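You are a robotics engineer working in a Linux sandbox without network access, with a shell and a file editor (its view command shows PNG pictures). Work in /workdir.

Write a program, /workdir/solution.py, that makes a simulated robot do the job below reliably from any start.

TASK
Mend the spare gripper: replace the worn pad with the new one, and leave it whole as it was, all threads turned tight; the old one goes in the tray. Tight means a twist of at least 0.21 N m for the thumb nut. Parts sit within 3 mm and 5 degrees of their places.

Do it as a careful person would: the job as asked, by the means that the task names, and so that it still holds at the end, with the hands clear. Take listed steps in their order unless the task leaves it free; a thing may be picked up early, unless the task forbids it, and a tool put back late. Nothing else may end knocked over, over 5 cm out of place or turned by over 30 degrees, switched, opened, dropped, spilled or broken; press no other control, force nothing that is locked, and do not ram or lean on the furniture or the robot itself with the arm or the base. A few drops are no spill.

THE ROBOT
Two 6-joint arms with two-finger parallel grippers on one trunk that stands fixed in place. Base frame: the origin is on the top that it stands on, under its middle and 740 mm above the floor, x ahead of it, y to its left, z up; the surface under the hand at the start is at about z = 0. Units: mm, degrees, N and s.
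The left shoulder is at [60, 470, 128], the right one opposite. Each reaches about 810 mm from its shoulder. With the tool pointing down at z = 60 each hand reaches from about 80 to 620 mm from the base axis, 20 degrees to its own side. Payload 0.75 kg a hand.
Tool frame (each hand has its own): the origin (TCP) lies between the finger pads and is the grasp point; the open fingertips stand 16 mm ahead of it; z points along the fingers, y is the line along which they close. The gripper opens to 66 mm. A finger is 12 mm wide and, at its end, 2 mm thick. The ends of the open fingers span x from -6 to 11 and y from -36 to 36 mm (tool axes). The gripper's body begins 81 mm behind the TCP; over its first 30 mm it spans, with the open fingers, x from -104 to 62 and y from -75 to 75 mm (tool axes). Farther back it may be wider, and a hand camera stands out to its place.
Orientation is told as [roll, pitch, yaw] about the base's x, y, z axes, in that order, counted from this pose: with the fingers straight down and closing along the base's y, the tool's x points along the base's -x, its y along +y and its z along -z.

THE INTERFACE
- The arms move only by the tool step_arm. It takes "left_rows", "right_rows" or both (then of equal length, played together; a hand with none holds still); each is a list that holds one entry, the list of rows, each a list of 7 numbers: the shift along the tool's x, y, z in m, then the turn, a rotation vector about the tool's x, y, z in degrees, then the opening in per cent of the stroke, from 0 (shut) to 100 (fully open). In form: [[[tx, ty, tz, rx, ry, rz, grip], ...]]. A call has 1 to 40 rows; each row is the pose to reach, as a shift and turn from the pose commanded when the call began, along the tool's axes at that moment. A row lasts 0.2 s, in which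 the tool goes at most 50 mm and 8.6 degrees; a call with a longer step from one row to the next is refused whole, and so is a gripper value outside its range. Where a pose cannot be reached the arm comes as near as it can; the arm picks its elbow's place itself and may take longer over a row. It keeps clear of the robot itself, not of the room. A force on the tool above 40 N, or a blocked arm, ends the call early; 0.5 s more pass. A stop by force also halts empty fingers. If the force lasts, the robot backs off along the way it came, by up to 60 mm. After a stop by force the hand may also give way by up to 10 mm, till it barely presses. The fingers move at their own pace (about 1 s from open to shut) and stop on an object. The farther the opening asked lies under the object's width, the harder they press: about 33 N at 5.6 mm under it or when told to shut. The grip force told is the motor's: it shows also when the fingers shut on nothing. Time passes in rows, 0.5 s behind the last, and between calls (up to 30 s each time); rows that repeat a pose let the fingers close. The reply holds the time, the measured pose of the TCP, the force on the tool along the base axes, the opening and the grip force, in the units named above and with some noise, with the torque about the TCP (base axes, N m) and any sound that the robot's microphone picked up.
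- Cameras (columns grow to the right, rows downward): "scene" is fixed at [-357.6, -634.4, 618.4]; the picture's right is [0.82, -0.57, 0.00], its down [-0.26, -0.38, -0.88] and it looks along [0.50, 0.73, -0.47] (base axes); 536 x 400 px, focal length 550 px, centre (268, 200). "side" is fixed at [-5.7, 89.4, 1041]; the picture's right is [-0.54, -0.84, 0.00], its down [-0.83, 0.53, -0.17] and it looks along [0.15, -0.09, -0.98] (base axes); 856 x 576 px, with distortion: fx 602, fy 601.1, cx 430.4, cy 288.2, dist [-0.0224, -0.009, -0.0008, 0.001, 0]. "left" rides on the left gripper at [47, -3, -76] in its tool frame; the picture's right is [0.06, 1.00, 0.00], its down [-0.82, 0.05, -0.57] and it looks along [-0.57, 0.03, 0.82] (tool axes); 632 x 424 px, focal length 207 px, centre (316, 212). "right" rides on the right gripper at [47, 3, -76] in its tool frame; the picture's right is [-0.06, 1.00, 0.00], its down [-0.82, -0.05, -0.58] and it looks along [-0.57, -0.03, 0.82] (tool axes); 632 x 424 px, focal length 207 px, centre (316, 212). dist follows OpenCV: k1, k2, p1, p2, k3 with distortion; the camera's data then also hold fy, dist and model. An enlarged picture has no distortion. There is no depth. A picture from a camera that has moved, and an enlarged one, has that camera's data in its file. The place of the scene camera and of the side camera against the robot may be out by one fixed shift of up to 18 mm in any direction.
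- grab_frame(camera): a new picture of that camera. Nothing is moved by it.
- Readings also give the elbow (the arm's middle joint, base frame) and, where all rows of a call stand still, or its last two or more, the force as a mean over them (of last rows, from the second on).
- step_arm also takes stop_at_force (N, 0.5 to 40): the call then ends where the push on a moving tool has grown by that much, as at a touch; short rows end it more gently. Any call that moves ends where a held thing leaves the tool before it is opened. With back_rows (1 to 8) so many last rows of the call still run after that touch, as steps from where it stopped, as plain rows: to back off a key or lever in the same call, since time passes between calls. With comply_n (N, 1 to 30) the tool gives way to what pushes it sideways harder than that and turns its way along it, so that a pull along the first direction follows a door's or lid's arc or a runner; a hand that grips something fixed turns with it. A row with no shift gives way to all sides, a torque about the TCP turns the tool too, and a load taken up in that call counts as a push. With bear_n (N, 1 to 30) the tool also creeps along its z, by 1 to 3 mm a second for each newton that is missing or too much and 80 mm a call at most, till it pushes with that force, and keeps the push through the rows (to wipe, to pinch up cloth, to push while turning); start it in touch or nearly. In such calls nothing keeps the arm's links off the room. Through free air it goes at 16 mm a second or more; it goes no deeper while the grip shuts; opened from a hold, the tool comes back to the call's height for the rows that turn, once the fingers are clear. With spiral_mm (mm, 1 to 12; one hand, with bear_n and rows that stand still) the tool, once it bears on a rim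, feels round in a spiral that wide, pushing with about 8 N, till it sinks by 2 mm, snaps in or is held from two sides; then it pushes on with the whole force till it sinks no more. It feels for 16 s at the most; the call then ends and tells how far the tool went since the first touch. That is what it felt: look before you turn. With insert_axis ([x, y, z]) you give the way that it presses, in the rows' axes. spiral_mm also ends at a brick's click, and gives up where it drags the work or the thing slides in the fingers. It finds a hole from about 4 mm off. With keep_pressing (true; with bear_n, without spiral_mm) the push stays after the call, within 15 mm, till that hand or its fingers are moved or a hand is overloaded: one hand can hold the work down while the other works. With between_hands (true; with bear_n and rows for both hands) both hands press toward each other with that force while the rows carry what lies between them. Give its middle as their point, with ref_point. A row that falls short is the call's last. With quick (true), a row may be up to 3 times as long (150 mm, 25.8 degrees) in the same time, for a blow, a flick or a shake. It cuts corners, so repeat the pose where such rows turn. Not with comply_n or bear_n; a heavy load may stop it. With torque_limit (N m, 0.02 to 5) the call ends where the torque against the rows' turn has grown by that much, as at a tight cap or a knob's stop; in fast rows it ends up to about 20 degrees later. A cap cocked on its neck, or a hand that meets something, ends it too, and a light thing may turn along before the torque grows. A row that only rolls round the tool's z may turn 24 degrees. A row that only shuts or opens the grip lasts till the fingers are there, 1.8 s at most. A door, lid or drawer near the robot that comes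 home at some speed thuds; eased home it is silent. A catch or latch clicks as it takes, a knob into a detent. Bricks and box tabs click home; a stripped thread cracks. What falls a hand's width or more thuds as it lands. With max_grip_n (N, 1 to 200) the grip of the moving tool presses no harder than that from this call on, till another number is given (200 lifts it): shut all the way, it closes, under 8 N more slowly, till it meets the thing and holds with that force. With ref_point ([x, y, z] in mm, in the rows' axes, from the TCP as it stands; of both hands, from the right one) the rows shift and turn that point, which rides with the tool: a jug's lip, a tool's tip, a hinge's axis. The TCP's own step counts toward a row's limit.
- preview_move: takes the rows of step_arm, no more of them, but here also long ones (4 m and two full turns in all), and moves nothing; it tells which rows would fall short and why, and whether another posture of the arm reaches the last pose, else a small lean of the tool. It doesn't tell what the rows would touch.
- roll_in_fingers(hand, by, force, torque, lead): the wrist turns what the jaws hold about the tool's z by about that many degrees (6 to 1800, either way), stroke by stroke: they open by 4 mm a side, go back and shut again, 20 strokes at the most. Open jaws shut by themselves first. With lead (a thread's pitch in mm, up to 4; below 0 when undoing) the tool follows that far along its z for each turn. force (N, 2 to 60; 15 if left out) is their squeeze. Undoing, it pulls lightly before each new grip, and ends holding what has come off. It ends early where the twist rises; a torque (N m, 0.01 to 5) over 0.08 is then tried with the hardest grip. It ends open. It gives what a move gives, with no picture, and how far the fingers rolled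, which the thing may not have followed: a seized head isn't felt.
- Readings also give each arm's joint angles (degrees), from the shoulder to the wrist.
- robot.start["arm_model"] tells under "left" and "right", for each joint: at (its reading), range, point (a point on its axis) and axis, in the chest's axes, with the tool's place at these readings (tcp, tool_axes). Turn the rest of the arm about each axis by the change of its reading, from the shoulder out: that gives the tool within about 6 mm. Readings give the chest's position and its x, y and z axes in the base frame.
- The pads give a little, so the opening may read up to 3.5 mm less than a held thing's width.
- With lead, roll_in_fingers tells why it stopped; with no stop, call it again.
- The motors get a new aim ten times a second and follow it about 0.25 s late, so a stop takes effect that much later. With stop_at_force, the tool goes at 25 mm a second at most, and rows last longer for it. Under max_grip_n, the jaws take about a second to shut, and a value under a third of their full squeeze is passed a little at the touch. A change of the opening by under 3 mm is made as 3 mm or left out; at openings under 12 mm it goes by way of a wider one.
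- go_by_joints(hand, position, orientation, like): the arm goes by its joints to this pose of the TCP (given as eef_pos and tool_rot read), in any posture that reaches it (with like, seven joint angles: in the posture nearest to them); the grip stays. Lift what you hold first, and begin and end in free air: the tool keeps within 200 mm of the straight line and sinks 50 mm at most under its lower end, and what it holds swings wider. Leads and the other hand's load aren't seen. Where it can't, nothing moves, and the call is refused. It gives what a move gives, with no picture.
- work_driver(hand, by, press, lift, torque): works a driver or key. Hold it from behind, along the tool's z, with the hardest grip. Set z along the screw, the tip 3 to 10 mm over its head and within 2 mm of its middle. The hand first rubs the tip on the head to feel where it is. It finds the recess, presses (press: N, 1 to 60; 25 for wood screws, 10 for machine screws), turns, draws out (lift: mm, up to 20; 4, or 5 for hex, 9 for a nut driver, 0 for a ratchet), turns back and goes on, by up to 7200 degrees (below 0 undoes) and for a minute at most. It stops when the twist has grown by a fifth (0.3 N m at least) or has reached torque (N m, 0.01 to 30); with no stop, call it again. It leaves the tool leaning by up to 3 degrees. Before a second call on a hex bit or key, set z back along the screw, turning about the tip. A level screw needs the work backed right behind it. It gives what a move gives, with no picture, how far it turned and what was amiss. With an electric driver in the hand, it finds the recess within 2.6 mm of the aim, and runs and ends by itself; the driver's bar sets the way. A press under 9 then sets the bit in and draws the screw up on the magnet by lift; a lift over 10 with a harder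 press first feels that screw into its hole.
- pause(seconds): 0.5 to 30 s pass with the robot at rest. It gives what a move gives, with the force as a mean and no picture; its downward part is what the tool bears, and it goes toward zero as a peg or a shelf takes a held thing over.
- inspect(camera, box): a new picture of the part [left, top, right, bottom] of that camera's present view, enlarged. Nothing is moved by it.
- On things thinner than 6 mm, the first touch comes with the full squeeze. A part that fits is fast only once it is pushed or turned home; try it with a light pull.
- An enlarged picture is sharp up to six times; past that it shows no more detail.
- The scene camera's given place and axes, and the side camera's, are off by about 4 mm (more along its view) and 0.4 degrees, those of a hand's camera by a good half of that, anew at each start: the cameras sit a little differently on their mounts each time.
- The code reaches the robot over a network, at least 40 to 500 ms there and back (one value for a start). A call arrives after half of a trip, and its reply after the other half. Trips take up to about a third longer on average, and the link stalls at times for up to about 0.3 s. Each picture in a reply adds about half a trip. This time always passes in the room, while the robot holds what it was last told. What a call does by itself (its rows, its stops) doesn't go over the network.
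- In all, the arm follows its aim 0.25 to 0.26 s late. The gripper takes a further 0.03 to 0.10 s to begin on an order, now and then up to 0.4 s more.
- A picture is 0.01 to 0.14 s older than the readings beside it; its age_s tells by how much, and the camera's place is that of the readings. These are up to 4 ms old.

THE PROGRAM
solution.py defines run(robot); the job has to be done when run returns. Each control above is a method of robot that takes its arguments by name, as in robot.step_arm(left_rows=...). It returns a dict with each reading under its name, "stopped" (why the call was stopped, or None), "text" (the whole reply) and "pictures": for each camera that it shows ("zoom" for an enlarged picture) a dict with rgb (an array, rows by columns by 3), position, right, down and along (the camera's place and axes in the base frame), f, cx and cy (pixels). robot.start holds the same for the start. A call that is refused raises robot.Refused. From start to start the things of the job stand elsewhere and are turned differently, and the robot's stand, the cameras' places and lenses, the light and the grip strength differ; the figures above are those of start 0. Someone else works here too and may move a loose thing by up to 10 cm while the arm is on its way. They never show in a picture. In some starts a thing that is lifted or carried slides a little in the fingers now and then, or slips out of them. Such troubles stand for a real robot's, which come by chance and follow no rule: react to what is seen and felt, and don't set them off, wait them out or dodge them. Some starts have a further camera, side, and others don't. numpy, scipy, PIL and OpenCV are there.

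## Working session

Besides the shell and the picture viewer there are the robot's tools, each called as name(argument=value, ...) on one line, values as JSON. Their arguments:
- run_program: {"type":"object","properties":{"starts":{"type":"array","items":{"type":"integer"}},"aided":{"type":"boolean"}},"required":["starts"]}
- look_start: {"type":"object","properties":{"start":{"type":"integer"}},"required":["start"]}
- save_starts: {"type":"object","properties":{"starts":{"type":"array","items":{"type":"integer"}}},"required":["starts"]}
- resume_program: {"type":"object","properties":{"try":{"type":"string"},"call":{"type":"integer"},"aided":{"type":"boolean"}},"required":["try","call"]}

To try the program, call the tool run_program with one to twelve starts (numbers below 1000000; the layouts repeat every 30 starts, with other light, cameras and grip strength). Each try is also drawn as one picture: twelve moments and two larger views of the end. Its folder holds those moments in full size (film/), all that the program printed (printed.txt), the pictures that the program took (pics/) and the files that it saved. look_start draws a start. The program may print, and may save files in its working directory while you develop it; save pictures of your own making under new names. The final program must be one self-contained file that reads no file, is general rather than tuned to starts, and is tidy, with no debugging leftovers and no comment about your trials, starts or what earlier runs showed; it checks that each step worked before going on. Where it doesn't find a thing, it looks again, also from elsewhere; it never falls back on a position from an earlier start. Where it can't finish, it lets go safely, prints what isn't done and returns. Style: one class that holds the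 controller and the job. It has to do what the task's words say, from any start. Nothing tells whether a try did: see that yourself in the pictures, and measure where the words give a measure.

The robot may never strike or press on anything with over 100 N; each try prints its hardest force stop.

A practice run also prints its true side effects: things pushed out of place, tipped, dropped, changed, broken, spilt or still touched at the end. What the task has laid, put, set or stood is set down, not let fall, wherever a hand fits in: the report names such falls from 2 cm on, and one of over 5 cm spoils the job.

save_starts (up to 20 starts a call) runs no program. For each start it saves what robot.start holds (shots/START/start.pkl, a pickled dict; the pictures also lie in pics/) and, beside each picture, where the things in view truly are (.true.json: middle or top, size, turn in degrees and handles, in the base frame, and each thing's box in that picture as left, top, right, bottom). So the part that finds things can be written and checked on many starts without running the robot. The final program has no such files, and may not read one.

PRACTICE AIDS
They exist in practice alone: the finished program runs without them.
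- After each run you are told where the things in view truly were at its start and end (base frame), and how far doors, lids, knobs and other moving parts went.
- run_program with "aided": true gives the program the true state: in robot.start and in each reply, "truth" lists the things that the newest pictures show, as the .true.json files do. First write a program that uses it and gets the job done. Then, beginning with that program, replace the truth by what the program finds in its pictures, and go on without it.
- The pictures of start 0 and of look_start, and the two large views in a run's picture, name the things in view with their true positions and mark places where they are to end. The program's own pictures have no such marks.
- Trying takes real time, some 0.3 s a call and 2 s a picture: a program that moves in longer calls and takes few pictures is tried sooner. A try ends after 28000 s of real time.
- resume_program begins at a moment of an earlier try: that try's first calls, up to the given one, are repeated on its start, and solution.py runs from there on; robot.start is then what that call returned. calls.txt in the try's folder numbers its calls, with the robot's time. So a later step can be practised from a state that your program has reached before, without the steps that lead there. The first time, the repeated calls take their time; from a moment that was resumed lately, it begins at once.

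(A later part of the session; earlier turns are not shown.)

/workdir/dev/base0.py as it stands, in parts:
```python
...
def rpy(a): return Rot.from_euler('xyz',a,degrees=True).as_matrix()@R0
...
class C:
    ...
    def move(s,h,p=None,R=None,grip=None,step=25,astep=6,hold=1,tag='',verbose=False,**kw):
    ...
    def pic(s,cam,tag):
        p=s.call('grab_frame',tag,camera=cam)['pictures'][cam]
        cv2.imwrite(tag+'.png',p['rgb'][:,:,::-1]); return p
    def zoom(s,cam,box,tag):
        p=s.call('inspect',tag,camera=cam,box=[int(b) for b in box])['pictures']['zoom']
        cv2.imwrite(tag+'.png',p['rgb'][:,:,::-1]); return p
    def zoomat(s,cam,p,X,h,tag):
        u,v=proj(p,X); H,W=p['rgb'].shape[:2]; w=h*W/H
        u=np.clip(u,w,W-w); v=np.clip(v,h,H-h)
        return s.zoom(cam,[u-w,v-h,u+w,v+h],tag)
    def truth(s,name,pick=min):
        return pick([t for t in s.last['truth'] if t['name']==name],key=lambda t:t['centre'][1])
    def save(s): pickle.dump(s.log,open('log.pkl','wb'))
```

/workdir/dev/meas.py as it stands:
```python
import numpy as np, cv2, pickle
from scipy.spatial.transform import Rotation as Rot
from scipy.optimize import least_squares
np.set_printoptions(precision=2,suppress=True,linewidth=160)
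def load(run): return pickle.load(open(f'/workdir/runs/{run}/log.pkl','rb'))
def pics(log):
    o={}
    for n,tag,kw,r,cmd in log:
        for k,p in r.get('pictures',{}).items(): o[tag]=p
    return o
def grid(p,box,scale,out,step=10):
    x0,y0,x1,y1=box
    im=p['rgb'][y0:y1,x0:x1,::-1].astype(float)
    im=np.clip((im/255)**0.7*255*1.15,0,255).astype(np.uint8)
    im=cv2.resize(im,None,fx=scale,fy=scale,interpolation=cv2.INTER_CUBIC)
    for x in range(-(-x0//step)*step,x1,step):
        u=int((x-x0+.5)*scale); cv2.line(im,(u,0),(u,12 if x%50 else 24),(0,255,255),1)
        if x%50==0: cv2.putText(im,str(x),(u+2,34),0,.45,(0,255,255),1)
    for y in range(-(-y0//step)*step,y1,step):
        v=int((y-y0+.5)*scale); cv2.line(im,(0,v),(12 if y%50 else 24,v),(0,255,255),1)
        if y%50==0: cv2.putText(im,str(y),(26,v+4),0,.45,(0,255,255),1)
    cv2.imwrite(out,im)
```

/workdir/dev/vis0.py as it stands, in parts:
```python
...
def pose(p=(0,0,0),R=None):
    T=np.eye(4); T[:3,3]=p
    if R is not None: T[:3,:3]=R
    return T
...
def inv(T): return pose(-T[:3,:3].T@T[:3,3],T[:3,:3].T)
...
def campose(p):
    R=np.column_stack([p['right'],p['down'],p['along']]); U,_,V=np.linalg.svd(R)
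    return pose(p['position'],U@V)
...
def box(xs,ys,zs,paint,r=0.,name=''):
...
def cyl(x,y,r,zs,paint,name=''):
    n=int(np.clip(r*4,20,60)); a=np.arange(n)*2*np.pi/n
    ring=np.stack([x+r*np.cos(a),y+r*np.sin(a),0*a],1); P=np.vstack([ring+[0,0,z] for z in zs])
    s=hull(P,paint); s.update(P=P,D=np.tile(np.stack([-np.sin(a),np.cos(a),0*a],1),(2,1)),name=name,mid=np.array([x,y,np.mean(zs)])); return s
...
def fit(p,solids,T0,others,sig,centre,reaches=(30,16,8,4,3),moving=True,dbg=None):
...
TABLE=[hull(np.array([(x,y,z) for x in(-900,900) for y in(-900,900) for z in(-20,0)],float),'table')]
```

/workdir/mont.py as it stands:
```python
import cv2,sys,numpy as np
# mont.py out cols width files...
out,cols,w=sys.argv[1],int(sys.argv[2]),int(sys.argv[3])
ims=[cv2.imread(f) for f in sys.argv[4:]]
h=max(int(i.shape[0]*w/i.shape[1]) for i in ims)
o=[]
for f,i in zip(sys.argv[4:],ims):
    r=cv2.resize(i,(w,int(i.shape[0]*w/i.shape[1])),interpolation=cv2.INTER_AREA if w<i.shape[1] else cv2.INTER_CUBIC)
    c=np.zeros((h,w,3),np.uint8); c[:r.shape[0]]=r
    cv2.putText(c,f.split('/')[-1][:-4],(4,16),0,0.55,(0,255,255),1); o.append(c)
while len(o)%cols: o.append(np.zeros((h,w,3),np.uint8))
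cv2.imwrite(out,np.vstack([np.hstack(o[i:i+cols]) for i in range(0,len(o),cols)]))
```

run_program(starts=[1], aided=true)

```text
start 1: the program ran to its end; ended at 60 s after 33 calls; force stops 0; side effects: grip nut right is still touched; picture: runs/005_start1/film.png
truly, at the start (base frame, mm): finger pad middle [270.0, 24.0, 88.0], turned 90.0 degrees; pad keeper middle [270.0, 62.0, 93.0], turned 90.0 degrees; new pad middle [155.0, 40.0, 26.0], turned -143.0 degrees; pad keeper middle [270.0, -122.0, 93.0], turned -90.0 degrees; thumb nut middle [270.0, 68.0, 107.0], turned -90.0 degrees; thumb nut middle [270.0, -128.0, 107.0], turned -90.0 degrees; worn pad middle [270.0, -84.0, 88.0], turned -90.0 degrees; scrap tray top [287.0, -290.0, 4.0], turned -88.0 degrees; tray middle [287.0, -290.0, 15.0], turned -88.0 degrees; leaflet middle [551.0, -60.0, 133.0], turned -95.0 degrees
truly, at the end (base frame, mm): finger pad middle [270.0, 24.0, 88.0], turned 90.0 degrees; pad keeper middle [270.0, 62.0, 93.0], turned 90.0 degrees; new pad middle [155.0, 40.0, 26.0], turned -143.0 degrees; pad keeper middle [269.0, -122.0, 93.0], turned -85.0 degrees; thumb nut middle [270.0, 68.0, 107.0], turned -90.0 degrees; thumb nut middle [270.0, -128.0, 107.0], turned -90.0 degrees; worn pad middle [270.0, -84.0, 88.0], turned -90.0 degrees; scrap tray top [287.0, -290.0, 4.0], turned -88.0 degrees; tray middle [287.0, -290.0, 15.0], turned -88.0 degrees; leaflet middle [551.0, -60.0, 133.0], turned -95.0 degrees; work gloves middle [602.0, 409.0, 13.0], turned -102.0 degrees
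.3, 99.4, 6.2]
left_elbow: [8.9, 507.1, 427.0]
right_eef_pos: [268.6, -119.6, 112.5]
right_tool_rot: [1.4, -0.9, 111.1]
right_wrist_force: [0.2, 0.2, -0.6]
right_mean force: [-0.15, 0.11, -0.23]
right_moment: [-0.02, 0.03, 0.02]
right_opening: 54.7
right_finger_force: 0.1
right_joint angles: [58.5, 13.0, 0.0, 95.5, 1.6, 72.2, -53.2]
right_elbow: [125.0, -362.9, 406.7]
chest position: [-0.1, 0.0, 128.1]
chest axes: [[1.0, 0.0, 0.0], [0.0, 1.0, 0.0], [0.0, 0.0, 1.0]]
fingers rolled: -11.0
strokes: 2
stopped: the twist at the wrist rose to the torque asked for
[{'name': 'thumb nut', 'centre': [270.0, 68.0, 107.0], 'size': [30.0, 30.0, 18.0], 'yaw': -90.0, 'tilt': 0, 'foot_top_z': [98.0, 116.0]}, {'name': 'thumb nut', 'centre': [270.0, -128.0, 107.0], 'size': [30.0, 30.0, 18.0], 'yaw': -89.0, 'tilt': 0, 'foot_top_z': [98.0, 116.0]}]
[{'name': 'thumb nut', 'centre': [270.0, 68.0, 107.0], 'size': [30.0, 30.0, 18.0], 'yaw': -90.0, 'tilt': 0, 'foot_top_z': [98.0, 116.0]}, {'name': 'thumb nut', 'centre': [270.0, -128.0, 107.0], 'size': [30.0, 30.0, 18.0], 'yaw': -89.0, 'tilt': 0, 'foot_top_z': [98.0, 116.0]}]
roll_in_fingers  [] time: 59.0
left_eef_pos: [248.3, 331.7, 278.8]
left_tool_rot: [-0.4, -0.4, -29.8]
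left_wrist_force: [-0.4, -0.9, 0.1]
left_mean force: [0.08, -0.22, 0.02]
left_moment: [0.03, -0.01, 0.02]
left_opening: 66.0
left_finger_force: 0.0
left_joint angles: [36.0, -23.2, 0.0, 103.3, 0.3, 99.4, 6.2]
left_elbow: [8.9, 507.1, 427.0]
right_eef_pos: [266.3, -119.7, 114.7]
right_tool_rot: [1.7, -0.7, 116.2]
right_wrist_force: [0.3, 1.2, 0.5]
right_mean force: [0.53, 1.4, -0.34]
right_moment: [0.01, 0.1, 0.01]
right_opening: 29.0
right_finger_force: 33.7
right_joint angles: [58.7, 12.9, 0.0, 95.2, 1.6, 73.0, -57.9]
right_elbow: [125.0, -362.9, 406.7]
chest position: [-0.1, 0.0, 128.1]
chest axes: [[1.0, 0.0, 0.0], [0.0, 1.0, 0.0], [0.0, 0.0, 1.0]]
fingers rolled: -6.0
strokes: 1
stopped: the grip shut on nothing
[{'name': 'thumb nut', 'centre': [270.0, 68.0, 107.0], 'size': [30.0, 30.0, 18.0], 'yaw': -90.0, 'tilt': 0, 'foot_top_z': [98.0, 116.0]}, {'name': 'thumb nut', 'centre': [270.0, -128.0, 107.0], 'size': [30.0, 30.0, 18.0], 'yaw': -90.0, 'tilt': 0, 'foot_top_z': [98.0, 116.0]}]
[{'name': 'thumb nut', 'centre': [270.0, 68.0, 107.0], 'size': [30.0, 30.0, 18.0], 'yaw': -90.0, 'tilt': 0, 'foot_top_z': [98.0, 116.0]}, {'name': 'thumb nut', 'centre': [270.0, -128.0, 107.0], 'size': [30.0, 30.0, 18.0], 'yaw': -90.0, 'tilt': 0, 'foot_top_z': [98.0, 116.0]}]
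```

```bash
cd /workdir; R=runs/005_start1; grep -v "^left_\|^chest\|elbow\|^\[{" $R/printed.txt | cut -c1-260 | head -70;  python3 mont.py pics/a.png 3 632 $R/zb.png $R/zc.png $R/cscene.png $R/cside.png $R/d0.png $R/ds0.png
```

```text
 t 2.9 cmd [250. 330. 280.] [  0.   0. -30.] read [249.8, 329.4, 279.9] [-0.3, -0.6, -29.9] F [0.3, -2.1, 0.4] [0.0, -0.03, 0.0] g 66.0 0.0 None
 t 6.8 cmd [ 270. -128.  260.] [ 0.  0. 90.] read [271.6, -129.5, 262.3] [-0.3, -0.2, 89.7] F [0.4, -0.6, -0.3] [-0.03, -0.02, -0.03] g 66.0 0.0 None
 t 8.8 cmd [ 270. -128.  150.] [ 0.  0. 90.] read [272.0, -128.5, 154.5] [-0.5, -0.5, 89.9] F [-0.1, 0.4, 0.5] [-0.04, 0.0, -0.01] g 66.0 0.1 None
 settle [-2.   0.5 -4.5] t 9.8 cmd [ 268.4 -127.6  146.4] [ 0.4   0.4  90.08] read [271.0, -127.8, 150.0] [-0.2, -0.1, 90.0] F [-0.1, 0.1, 0.2] [0.01, 0.01, 0.02] g 66.0 0.1 None
 settle [-1.  -0.2  0. ] t 10.7 cmd [ 267.6  -127.76  146.4 ] [ 0.56  0.48 90.08] read [270.1, -127.5, 149.6] [-0.2, 0.0, 90.2] F [0.3, 0.6, 0.4] [0.04, 0.0, 0.03] g 66.0 0.2 None
 settle [-0.1 -0.5  0.4] t 11.6 cmd [ 267.52 -128.16  146.72] [ 0.72  0.48 89.93] read [268.1, -128.5, 148.5] [0.5, 0.4, 90.1] F [-0.8, -1.4, -0.8] [-0.01, -0.03, -0.04] g 66.0 0.1 None
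 settle [1.9 0.5 1.5] t 12.6 cmd [ 269.04 -127.76  147.92] [ 0.32  0.16 89.85] read [268.8, -127.4, 148.5] [0.3, 0.2, 90.1] F [0.8, 0.3, 0.0] [-0.02, 0.0, -0.02] g 66.0 0.0 None
 settle [ 1.2 -0.6  1.5] t 13.5 cmd [ 270.   -128.24  149.12] [ 0.08 -0.   89.77] read [269.8, -127.8, 148.5] [0.0, 0.3, 89.9] F [0.5, 0.6, 0.4] [-0.05, 0.03, 0.0] g 66.0 0.0 None
0.7838541666666666 [ 0.59  8.56 -5.83  1.31 -0.05 -1.21]
 t 15.1 cmd [ 270.78 -120.22  129.17] [ 0.08 -0.   89.77] read [274.2, -120.0, 134.0] [-0.4, -0.2, 89.9] F [0.6, 0.7, -0.2] [-0.06, 0.0, 0.03] g 46.1 0.2 None
 settle [-3.62  0.22 -4.83] t 16.0 cmd [ 267.88 -120.04  125.31] [ 0.4   0.16 89.85] read [271.0, -119.4, 129.8] [-0.4, -0.2, 89.9] F [-0.4, 0.2, 1.1] [-0.02, -0.02, 0.03] g 46.1 0.1 None
 settle [-0.42 -0.38 -0.63] t 16.9 cmd [ 267.54 -120.34  124.8 ] [ 0.72  0.32 89.93] read [269.6, -119.9, 128.6] [0.1, 0.0, 89.8] F [0.5, -1.0, 0.3] [0.02, -0.02, -0.01] g 46.1 0.1 None
 settle [0.98 0.12 0.57] t 17.8 cmd [ 268.32 -120.25  125.26] [ 0.64  0.32 90.09] read [269.4, -120.0, 127.9] [0.2, 0.1, 89.8] F [-0.8, -1.0, 1.1] [0.0, -0.06, 0.02] g 46.1 0.0 None
 settle [1.18 0.22 1.27] t 18.7 cmd [ 269.26 -120.07  126.27] [ 0.48  0.24 90.25] read [269.2, -120.2, 127.7] [0.2, 0.2, 90.1] F [-0.5, -0.8, -0.1] [-0.01, -0.03, -0.04] g 46.1 0.0 None
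 settle [1.38 0.42 1.47] t 19.6 cmd [ 270.36 -119.73  127.45] [ 0.32  0.08 90.17] read [269.3, -120.2, 127.7] [0.2, 0.2, 90.4] F [-1.4, -1.8, -0.2] [0.01, -0.04, -0.04] g 46.1 0.1 None
 t 21.5 cmd [ 271.65 -118.95  113.17] [ 0.32  0.08 90.17] read [272.0, -116.8, 117.7] [-0.1, -0.3, 90.4] F [0.2, -1.1, 0.9] [0.0, 0.03, -0.02] g 46.1 0.1 None
 settle [-1.41 -2.61 -4.53] t 22.4 cmd [ 270.53 -121.04  109.55] [ 0.4   0.32 89.85] read [271.0, -119.0, 112.7] [-0.1, -0.1, 90.2] F [0.2, 1.3, 0.4] [-0.03, 0.05, 0.02] g 46.1 0.1 None
 settle [-0.41 -0.41  0.47] t 23.3 cmd [ 270.2  -121.37  109.93] [ 0.48  0.4  89.69] read [270.9, -119.9, 112.3] [0.0, 0.1, 90.0] F [1.0, -0.4, 0.7] [0.04, 0.01, 0.0] g 46.1 0.0 None
 settle [-0.31  0.49  0.87] t 24.3 cmd [ 269.95 -120.98  110.63] [ 0.48  0.32 89.69] read [270.7, -120.7, 112.3] [0.1, 0.3, 90.0] F [-1.2, -0.4, 0.6] [0.06, 0.0, 0.02] g 46.1 0.1 None
 settle [-0.11  1.29  0.87] t 25.2 cmd [ 269.87 -119.95  111.33] [ 0.4   0.08 89.69] read [270.6, -120.9, 112.2] [0.1, 0.3, 89.9] F [-1.5, -0.8, -0.3] [0.0, -0.01, 0.01] g 46.1 0.0 None
 settle [-0.01  1.49  0.97] t 26.2 cmd [ 269.86 -118.77  112.11] [ 0.32 -0.16 89.77] read [270.7, -120.8, 112.2] [0.1, 0.3, 89.9] F [-1.4, -1.6, -0.5] [0.02, -0.01, 0.03] g 46.1 0.1 None
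roll_in_fingers  [] time: 41.2
right_eef_pos: [268.6, -119.6, 112.5]
right_tool_rot: [1.4, -0.9, 111.1]
right_wrist_force: [0.2, 0.2, -0.6]
right_mean force: [-0.15, 0.11, -0.23]
right_moment: [-0.02, 0.03, 0.02]
right_opening: 54.7
right_finger_force: 0.1
right_joint angles: [58.5, 13.0, 0.0, 95.5, 1.6, 72.2, -53.2]
fingers rolled: -11.0
strokes: 2
stopped: the twist at the wrist rose to the torque asked for
roll_in_fingers  [] time: 59.0
right_eef_pos: [266.3, -119.7, 114.7]
right_tool_rot: [1.7, -0.7, 116.2]
right_wrist_force: [0.3, 1.2, 0.5]
right_mean force: [0.53, 1.4, -0.34]
right_moment: [0.01, 0.1, 0.01]
right_opening: 29.0
right_finger_force: 33.7
right_joint angles: [58.7, 12.9, 0.0, 95.2, 1.6, 73.0, -57.9]
fingers rolled: -6.0
strokes: 1
stopped: the grip shut on nothing
```

View /workdir/pics/a.png

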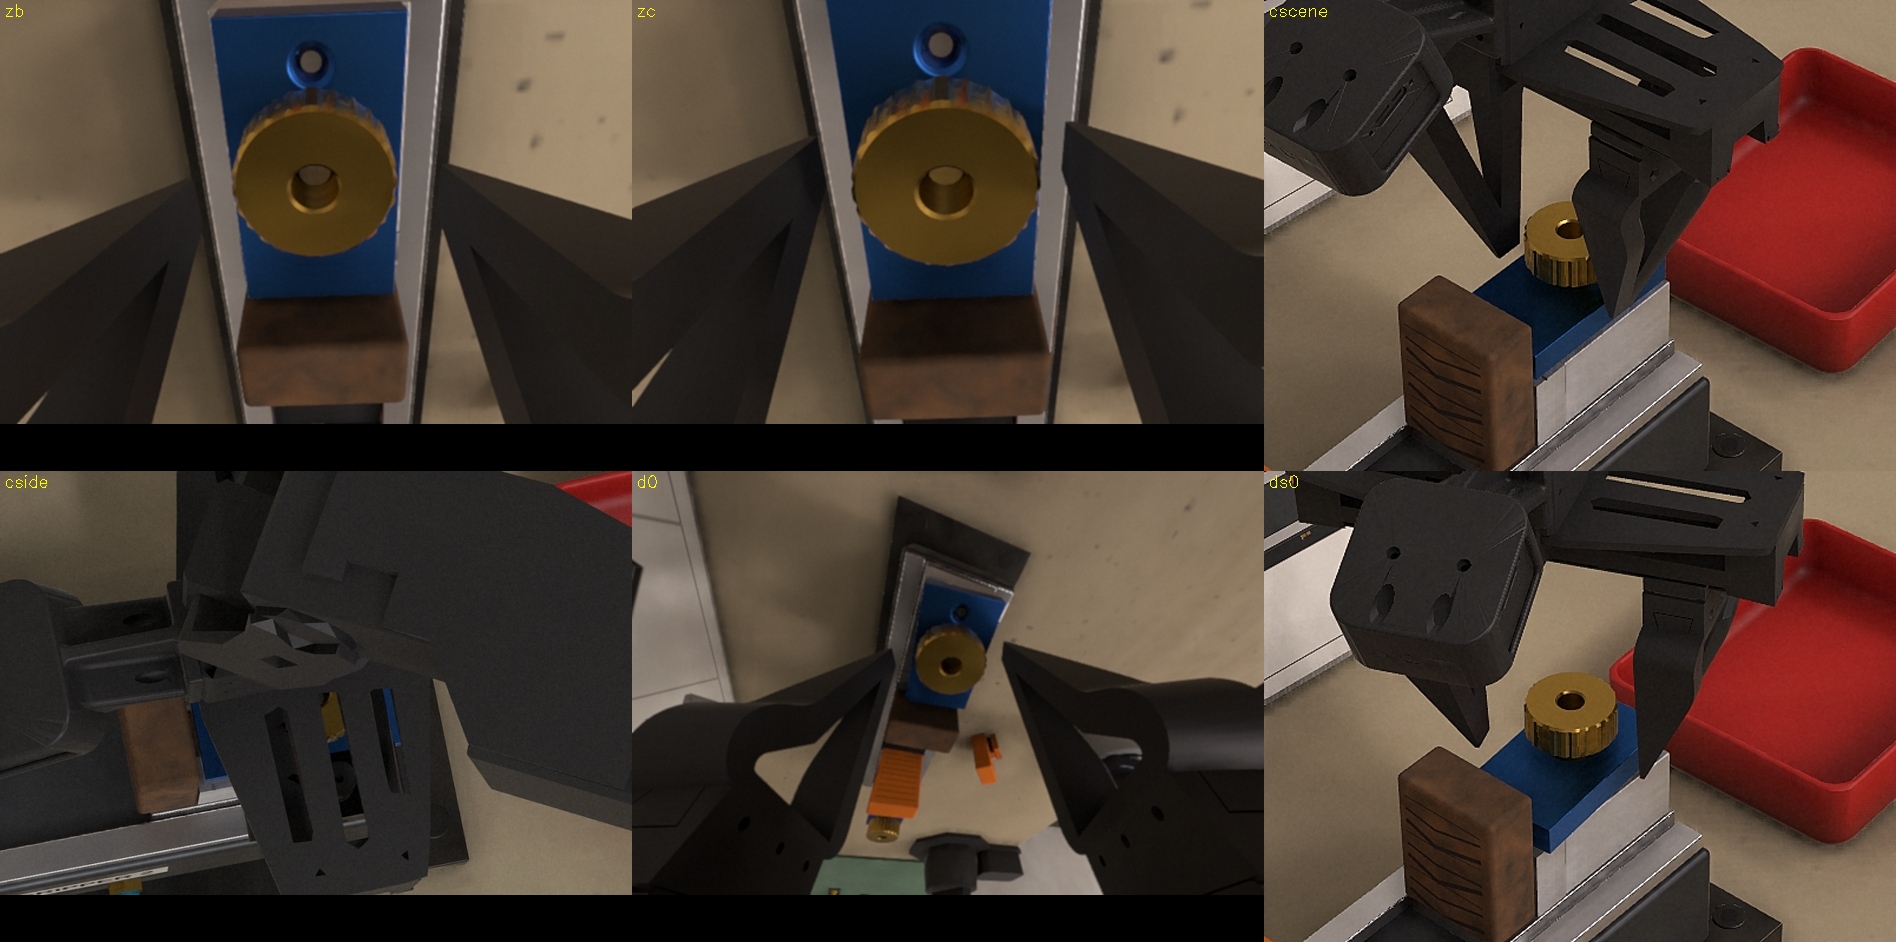

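```bash
cd /workdir; sed -i 's/^    def show(s,h,tag=..):/    def show(s,h,tag=""):/' dev/base0.py; cat >> dev/base0.py <<'E'
import builtins
_LOG=open('log.txt','w')
def print(*a,**k): builtins.print(*a,file=_LOG,flush=True)
E
cat > dev/e3.py <<'E'
def run(robot):
    c=C(robot); h='right'
    N=np.array(c.truth('thumb nut')['centre'])
    c.move('left',[250,380,280],rpy([0,0,-30]))
    for cam in('scene','side'):
        c.move(h,[200,-350,260],rpy([0,0,60]))
        p=robot.start['pictures'][cam]
        c.zoomat(cam,p,N+[0,15,-40],40,'F1'+cam)
        c.zoomat(cam,p,N+[0,98,-50],100 if cam=='scene' else 85,'F2'+cam)
        c.zoomat(cam,p,N+[0,181,-40],44,'F3'+cam)
        c.zoomat(cam,p,c.truth('new pad')['centre'],28,'P'+cam)
    c.move(h,[120,-250,120],rpy([0,0,90]))
    for g in(100,60,30,0):
        c.move(h,grip=g,hold=6); c.pic(h,'g%d'%g); c.zoom(h,[316-90,120,316+90,240],'zg%d'%g)
    c.move(h,grip=60,hold=4)
    for yaw in(90,45,0,-40):
        c.move(h,R=rpy([0,0,yaw])); c.zoomat('scene',robot.start['pictures']['scene'],[120,-250,145],36,'fs%d'%yaw)
    c.move(h,[200,-250,200],rpy([0,0,90]),grip=100)
    k=0
    for dx,dy,z,a in [(0,0,160,(0,0,90)),(0,-60,150,(0,0,90)),(0,60,170,(0,0,90)),(-60,30,200,(0,0,20)),(-40,30,170,(0,20,0)),(0,60,200,(0,0,170)),(50,30,180,(0,0,150))]:
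        c.move(h,[N[0]+dx,N[1]+dy,z],rpy(a)); p=c.pic(h,'v%d'%k); c.zoomat(h,p,N+[0,15,-30],90,'zv%d'%k); k+=1
    c.save()
E
cat dev/base0.py dev/e3.py > solution.py
```

```text
(no output)
```

run_program(starts=[1], aided=true)

```text
start 1: the program ran to its end; ended at 66 s after 55 calls; force stops 0; side effects: none; picture: runs/006_start1/film.png
truly, at the start (base frame, mm): finger pad middle [270.0, 24.0, 88.0], turned 90.0 degrees; pad keeper middle [270.0, 62.0, 93.0], turned 90.0 degrees; new pad middle [155.0, 40.0, 26.0], turned -143.0 degrees; pad keeper middle [270.0, -122.0, 93.0], turned -90.0 degrees; thumb nut middle [270.0, 68.0, 107.0], turned -90.0 degrees; thumb nut middle [270.0, -128.0, 107.0], turned -90.0 degrees; worn pad middle [270.0, -84.0, 88.0], turned -90.0 degrees; scrap tray top [287.0, -290.0, 4.0], turned -88.0 degrees; tray middle [287.0, -290.0, 15.0], turned -88.0 degrees; leaflet middle [551.0, -60.0, 133.0], turned -95.0 degrees
truly, at the end (base frame, mm): finger pad middle [270.0, 24.0, 88.0], turned 90.0 degrees; pad keeper middle [270.0, 62.0, 93.0], turned 90.0 degrees; new pad middle [155.0, 40.0, 26.0], turned -143.0 degrees; pad keeper middle [270.0, -122.0, 93.0], turned -90.0 degrees; thumb nut middle [270.0, 68.0, 107.0], turned -90.0 degrees; thumb nut middle [270.0, -128.0, 107.0], turned -90.0 degrees; worn pad middle [270.0, -84.0, 88.0], turned -90.0 degrees; scrap tray top [287.0, -290.0, 4.0], turned -88.0 degrees; leaflet middle [551.0, -60.0, 133.0], turned -95.0 degrees; tray middle [287.0, -290.0, 15.0], turned -88.0 degrees; work gloves middle [602.0, 409.0, 13.0], turned -102.0 degrees
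```

```bash
cd /workdir; R=runs/006_start1; cat > gam.py <<'E'
import cv2,sys,numpy as np
i=cv2.imread(sys.argv[1]); cv2.imwrite(sys.argv[1],np.clip((i/255.)**0.6*280,0,255).astype(np.uint8))
E
python3 mont.py pics/a.png 3 600 $R/zg100.png $R/zg60.png $R/zg0.png $R/fs90.png $R/fs45.png $R/fs-40.png $R/F1scene.png $R/F1side.png $R/Pscene.png; python3 gam.py pics/a.png; grep " t " $R/log.txt | sed -n 4,9p
```

```text
 t 12.6 cmd [ 120. -250.  120.] [ 0.  0. 90.] read [122.7, -249.7, 123.5] [-0.7, -0.6, 89.8] F [0.4, 0.6, 0.7] [-0.03, 0.05, 0.05] g 66.0 0.1 None
 t 14.7 cmd [ 120. -250.  120.] [ 0.  0. 90.] read [122.6, -249.9, 123.2] [-0.7, -0.6, 89.9] F [1.7, 0.0, 1.4] [-0.04, 0.03, 0.07] g 66.0 0.1 None
 t 17.9 cmd [ 120. -250.  120.] [ 0.  0. 90.] read [123.0, -250.2, 122.4] [-0.9, -0.5, 89.8] F [1.4, -0.1, 1.3] [-0.01, 0.02, 0.02] g 40.1 0.1 None
 t 21.0 cmd [ 120. -250.  120.] [ 0.  0. 90.] read [122.0, -250.5, 121.9] [-0.6, -0.4, 89.9] F [-0.5, 0.1, -0.5] [0.0, -0.01, -0.07] g 19.9 0.1 None
 t 24.2 cmd [ 120. -250.  120.] [ 0.  0. 90.] read [122.6, -250.8, 121.5] [-0.7, -0.2, 90.0] F [-1.0, 0.3, -0.2] [-0.02, 0.0, 0.05] g 0.0 25.6 None
 t 27.0 cmd [ 120. -250.  120.] [ 0.  0. 90.] read [122.6, -250.6, 121.3] [-0.7, -0.3, 90.0] F [0.1, 0.3, 1.1] [0.0, -0.01, 0.01] g 40.1 0.0 None
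```

View /workdir/pics/a.png

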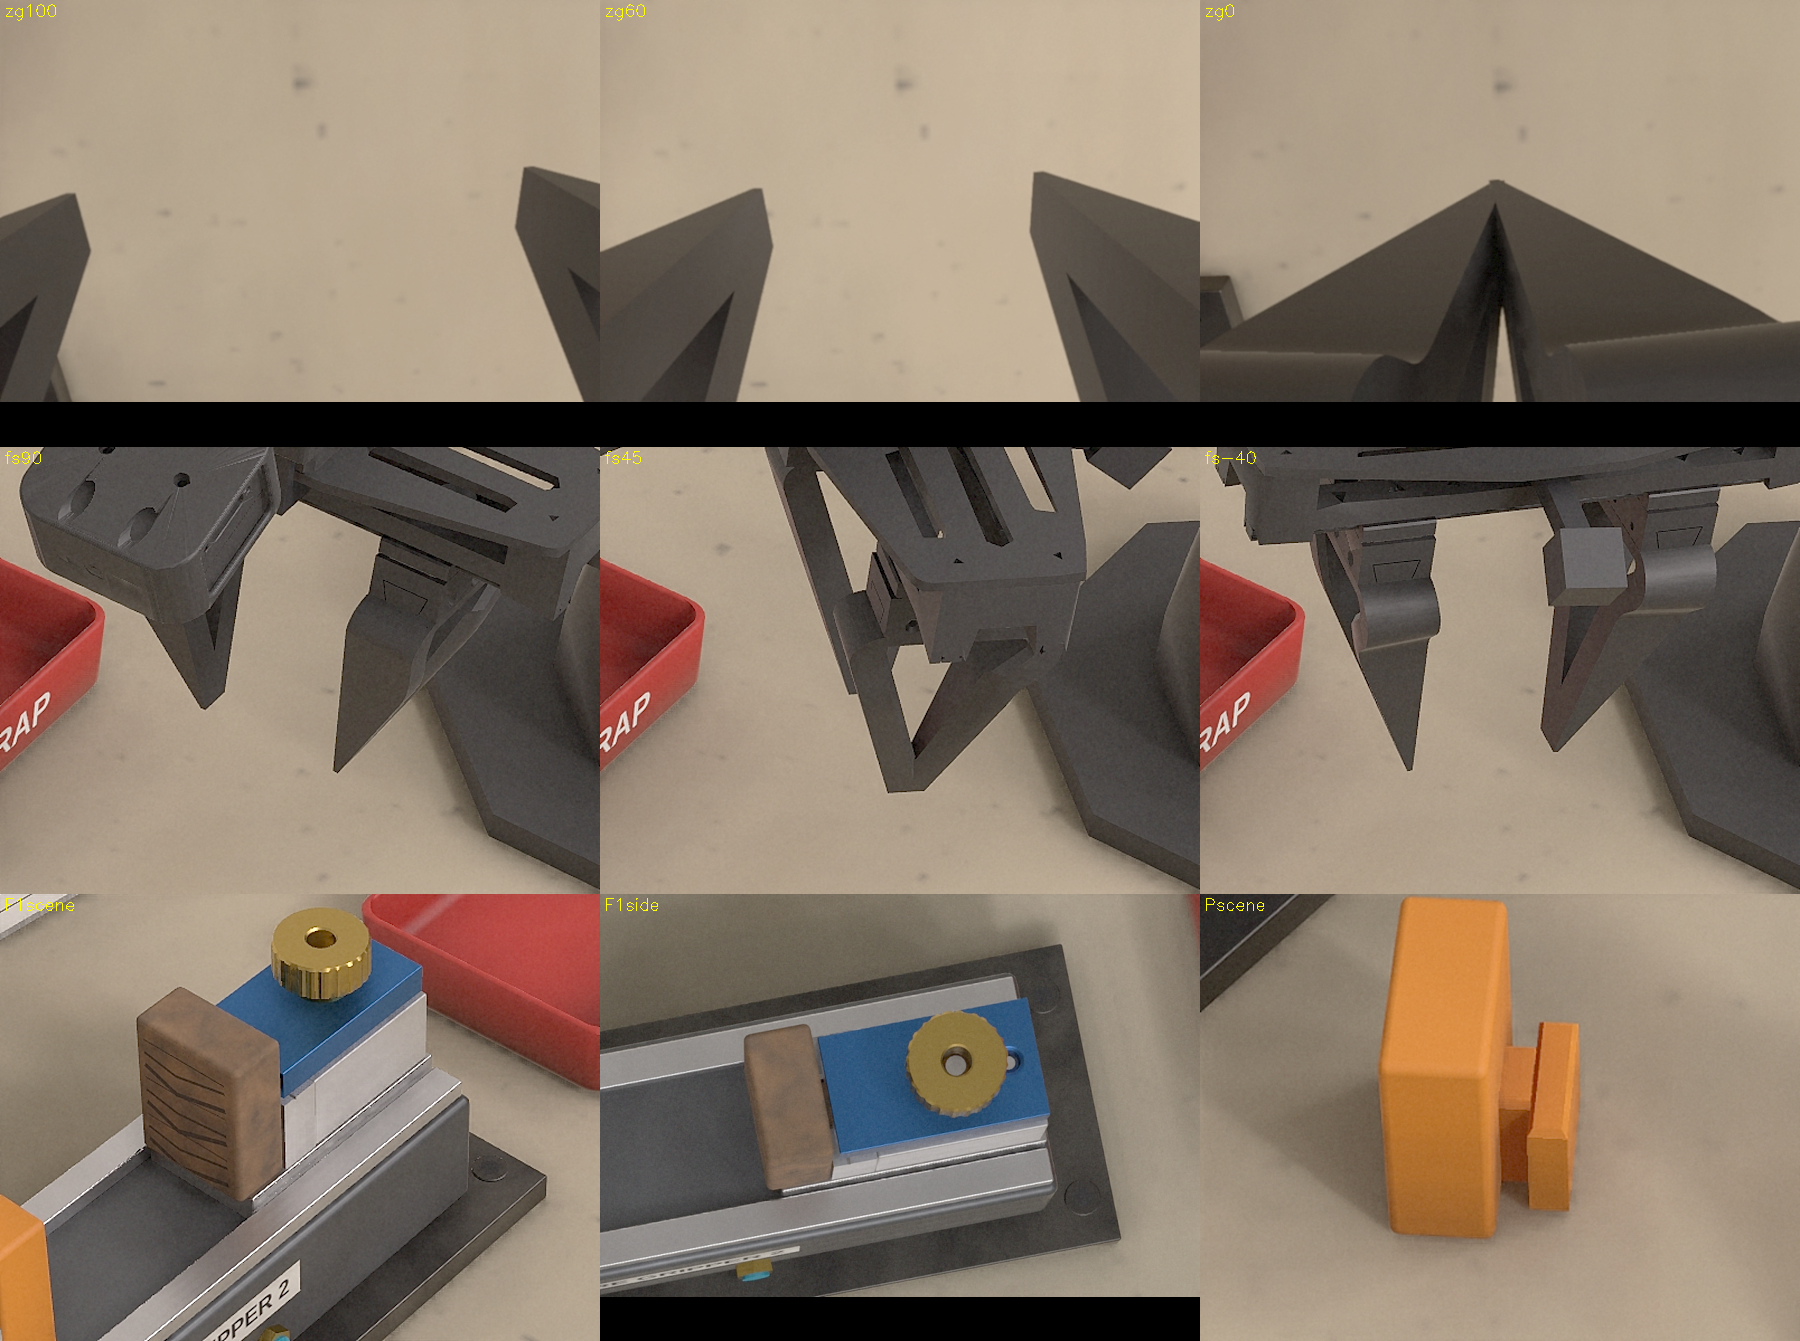

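```bash
cd /workdir; cat > dev/m2.py <<'E'
import sys; sys.path.insert(0,'/workdir/dev')
from meas import *
from vis0 import *
R0=np.diag([-1.,1,-1])
def rpy(a): return Rot.from_euler('xyz',a,degrees=True).as_matrix()@R0
L=load('006_start1'); P=pics(L)
last=None
for n,tag,kw,r,cmd in L:
    if 'right_eef_pos' in r: last=r
    if tag in('g100','g60','g30','zg100','zg60','zg30','zg0'):
        p=list(r['pictures'].values())[0]
        Tt=pose(last['right_eef_pos'],rpy(last['right_tool_rot'])); print(tag,list(r)[:6],(inv(Tt)@campose(p))[:3].round(3).tolist(),last['right_opening'])
        g=cv2.GaussianBlur(p['rgb'].astype(np.float32).mean(2),(0,0),0.7); g=cv2.resize(g,None,fx=4,fy=4,interpolation=cv2.INTER_CUBIC)
        m=(g<(np.median(g[:100])+22)/2).astype(np.uint8)
        if tag[0]=='z':
          for c in cv2.findContours(m,cv2.RETR_EXTERNAL,cv2.CHAIN_APPROX_NONE)[0]:
            if cv2.contourArea(c)>20000:
                a=(cv2.approxPolyDP(c,5,True)[:,0]+.5)/4
                print('   ',[(tuple(x.round(1).tolist()),tuple(((x-[p['cx'],p['cy']])/p['f']).round(4).tolist())) for x in a if x[1]<300 and 3<x[0]<629])
E
python3 dev/m2.py
```

```text
g100 ['stopped', 'text', 'taken', 'truth', 'pictures'] [[-0.061, -0.818, -0.572, 46.112], [0.998, -0.049, -0.036, 3.187], [0.001, -0.573, 0.819, -76.232]] 66.0
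zg100 ['stopped', 'text', '3.51 times; it has an f, cx and cy of its own', 'truth', 'pictures'] [[-0.061, -0.818, -0.572, 46.013], [0.998, -0.049, -0.036, 3.188], [0.001, -0.573, 0.82, -76.131]] 66.0
    [((78.4, 204.1), (-0.3276, -0.1658)), ((68.6, 204.6), (-0.341, -0.1651)), ((95.6, 264.6), (-0.3038, -0.0824))]
    [((552.6, 176.6), (0.3262, -0.2037)), ((542.9, 240.6), (0.3128, -0.1155)), ((562.9, 175.9), (0.3403, -0.2047))]
g60 ['stopped', 'text', 'taken', 'truth', 'pictures'] [[-0.059, -0.818, -0.573, 45.95], [0.998, -0.048, -0.035, 2.937], [0.001, -0.574, 0.819, -76.459]] 40.1
zg60 ['stopped', 'text', '3.51 times; it has an f, cx and cy of its own', 'truth', 'pictures'] [[-0.059, -0.818, -0.573, 45.95], [0.998, -0.048, -0.035, 2.937], [0.001, -0.574, 0.819, -76.459]] 40.1
    [((170.1, 199.4), (-0.2011, -0.1724)), ((156.9, 200.6), (-0.2194, -0.1706)), ((182.1, 261.1), (-0.1846, -0.0872))]
    [((457.6, 182.1), (0.1952, -0.1961)), ((453.1, 245.1), (0.189, -0.1093)), ((469.6, 181.9), (0.2118, -0.1965))]
g30 ['stopped', 'text', 'taken', 'truth', 'pictures'] [[-0.059, -0.817, -0.573, 45.975], [0.998, -0.048, -0.035, 2.719], [0.001, -0.574, 0.819, -76.355]] 19.9
zg30 ['stopped', 'text', '3.51 times; it has an f, cx and cy of its own', 'truth', 'pictures'] [[-0.059, -0.817, -0.573, 45.975], [0.998, -0.048, -0.035, 2.719], [0.001, -0.574, 0.819, -76.355]] 19.9
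    [((241.4, 195.9), (-0.1029, -0.1772)), ((232.1, 195.1), (-0.1156, -0.1782)), ((31.4, 289.6), (-0.3924, -0.0479)), ((249.1, 259.4), (-0.0922, -0.0896))]
    [((384.6, 186.9), (0.0946, -0.1896)), ((384.6, 249.9), (0.0946, -0.1027)), ((396.9, 185.9), (0.1115, -0.191))]
zg0 ['stopped', 'text', '3.51 times; it has an f, cx and cy of its own', 'truth', 'pictures'] [[-0.06, -0.815, -0.576, 45.834], [0.998, -0.048, -0.037, 2.669], [0.002, -0.577, 0.817, -76.199]] 0.0
    [((323.9, 194.4), (0.0109, -0.1792)), ((319.4, 190.6), (0.0047, -0.1844)), ((305.6, 190.6), (-0.0143, -0.1844)), ((303.9, 194.6), (-0.0167, -0.1789)), ((31.9, 290.9), (-0.3917, -0.0462)), ((10.9, 287.4), (-0.4206, -0.051))]
```

```bash
cd /workdir; cat > dev/m3.py <<'E'
import sys; sys.path.insert(0,'/workdir/dev')
from meas import *
from vis0 import *
L=load('006_start1'); P=pics(L)
def half(s):
    y=lambda a,b:(98-s*(98-a),98-s*(98-b)); c=98-s*98
    return [box((-18,18),y(-26,38),(88,98),'blue',name='keeper'),cyl(0,c,15,(104,116),'brass',name='nut'),
     box((-20,20),y(39,60.5),(62,114),'brown' if s>0 else 'orange',r=2,name='pad')]
S=half(1)+half(-1)
B=[box((-18,18),(-26,38),(62,88),'steel'),box((-18,18),(158,222),(62,88),'steel'),box((-30,30),(-36,232),(8,60),'steel')]
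TT={}
for c in('scene','side'):
    p=P['F2'+c]; T0=inv(campose(p))@pose([270,-128,0]); d={}
    T,q=fit(p,S,T0,[(B+TABLE,T0)],[15,15,15,.4,.4,.4],[0,0,100],reaches=(40,24,16,12,8,4,3,3),dbg=d); print(q,d['v'])
    p=P['F1'+c]
    T,q=fit(p,S,T,[(B+TABLE,T)],[1,1,1,.05,.05,.05],[0,0,100],reaches=(8,4,3,3),dbg=d); print(q,d['v']); TT[c]=T
def ray(c,u,pre='F1',off=None):
    p=P[pre+c]; W=p['rgb'].shape[1]; u=(np.array(u)-(off or ((0,894) if c=='scene' else (600,894))))*W/600
    Ti=inv(TT[c]); d=Ti[:3,:3]@np.r_[(u-[p['cx'],p['cy']])/p['f'],1]; return Ti[:3,3],d/np.linalg.norm(d)
def tri(a,b):
    A=0;y=0
    for o,d in(ray('scene',a),ray('side',b)): M=np.eye(3)-np.outer(d,d); A=A+M; y=y+M@o
    return np.linalg.solve(A,y)
def on(c,u,ax,val):
    o,d=ray(c,u); return o+d*(val-o[ax])/d[ax]
print('keeper',on('scene',(283,1076),2,98),on('scene',(422,966),2,98))
print('base',tri((546,1178),(1120,1238)),on('scene',(546,1196),2,0), on('side',(1061,945),2,8))
print('rail outer',tri((463,1082),(1053,1180)),'inner',tri((447,1069),(1047,1148)))
print('body',tri((468,1098),(1056,1187)),on('scene',(468,1186),2,8))
for u in[(426,993),(426,1057),(285,1100),(285,1168),(316,1080)]: print('jaw',on('scene',u,0,-18))
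print('nut',on('scene',(320,999),1,12.3),'pad',on('scene',(137,1020),2,114),on('scene',(181,987),2,114))
E
python3 dev/m3.py
```

```text
0.948943661971831 [ 4.6   0.19 11.39 -0.12  0.11 -0.04]
0.6947040498442367 [ 0.29 -0.25  0.26 -0.    0.   -0.  ]
0.718052738336714 [-1.1   1.28  6.85 -0.09  0.09  0.13]
0.6153846153846154 [ 0.12 -0.2  -0.15  0.    0.   -0.  ]
keeper [-18.58  38.7   98.  ] [-18.01 -25.85  98.  ]
base [-49.35 -51.92   8.69] [-49.17 -52.56   0.  ] [ 49.9  -52.12   8.  ]
rail outer [-32.73 -28.16  57.38] inner [-23.6  -29.21  56.93]
body [-34.09 -29.4   50.55] [-31.91 -33.4    8.  ]
jaw [-18.   -27.95  85.8 ]
jaw [-18.   -28.32  59.2 ]
jaw [-18.    37.49  87.31]
jaw [-18.    38.34  60.24]
jaw [-18.    23.61  85.6 ]
nut [-10.14  12.3  105.57] pad [ 17.94  60.82 114.  ] [ 18.2   41.79 114.  ]
```

```bash
cd /workdir; R=runs/006_start1;  python3 mont.py pics/a.png 2 632 $R/g100.png $R/g30.png; python3 gam.py pics/a.png
```

```text
(no output)
```

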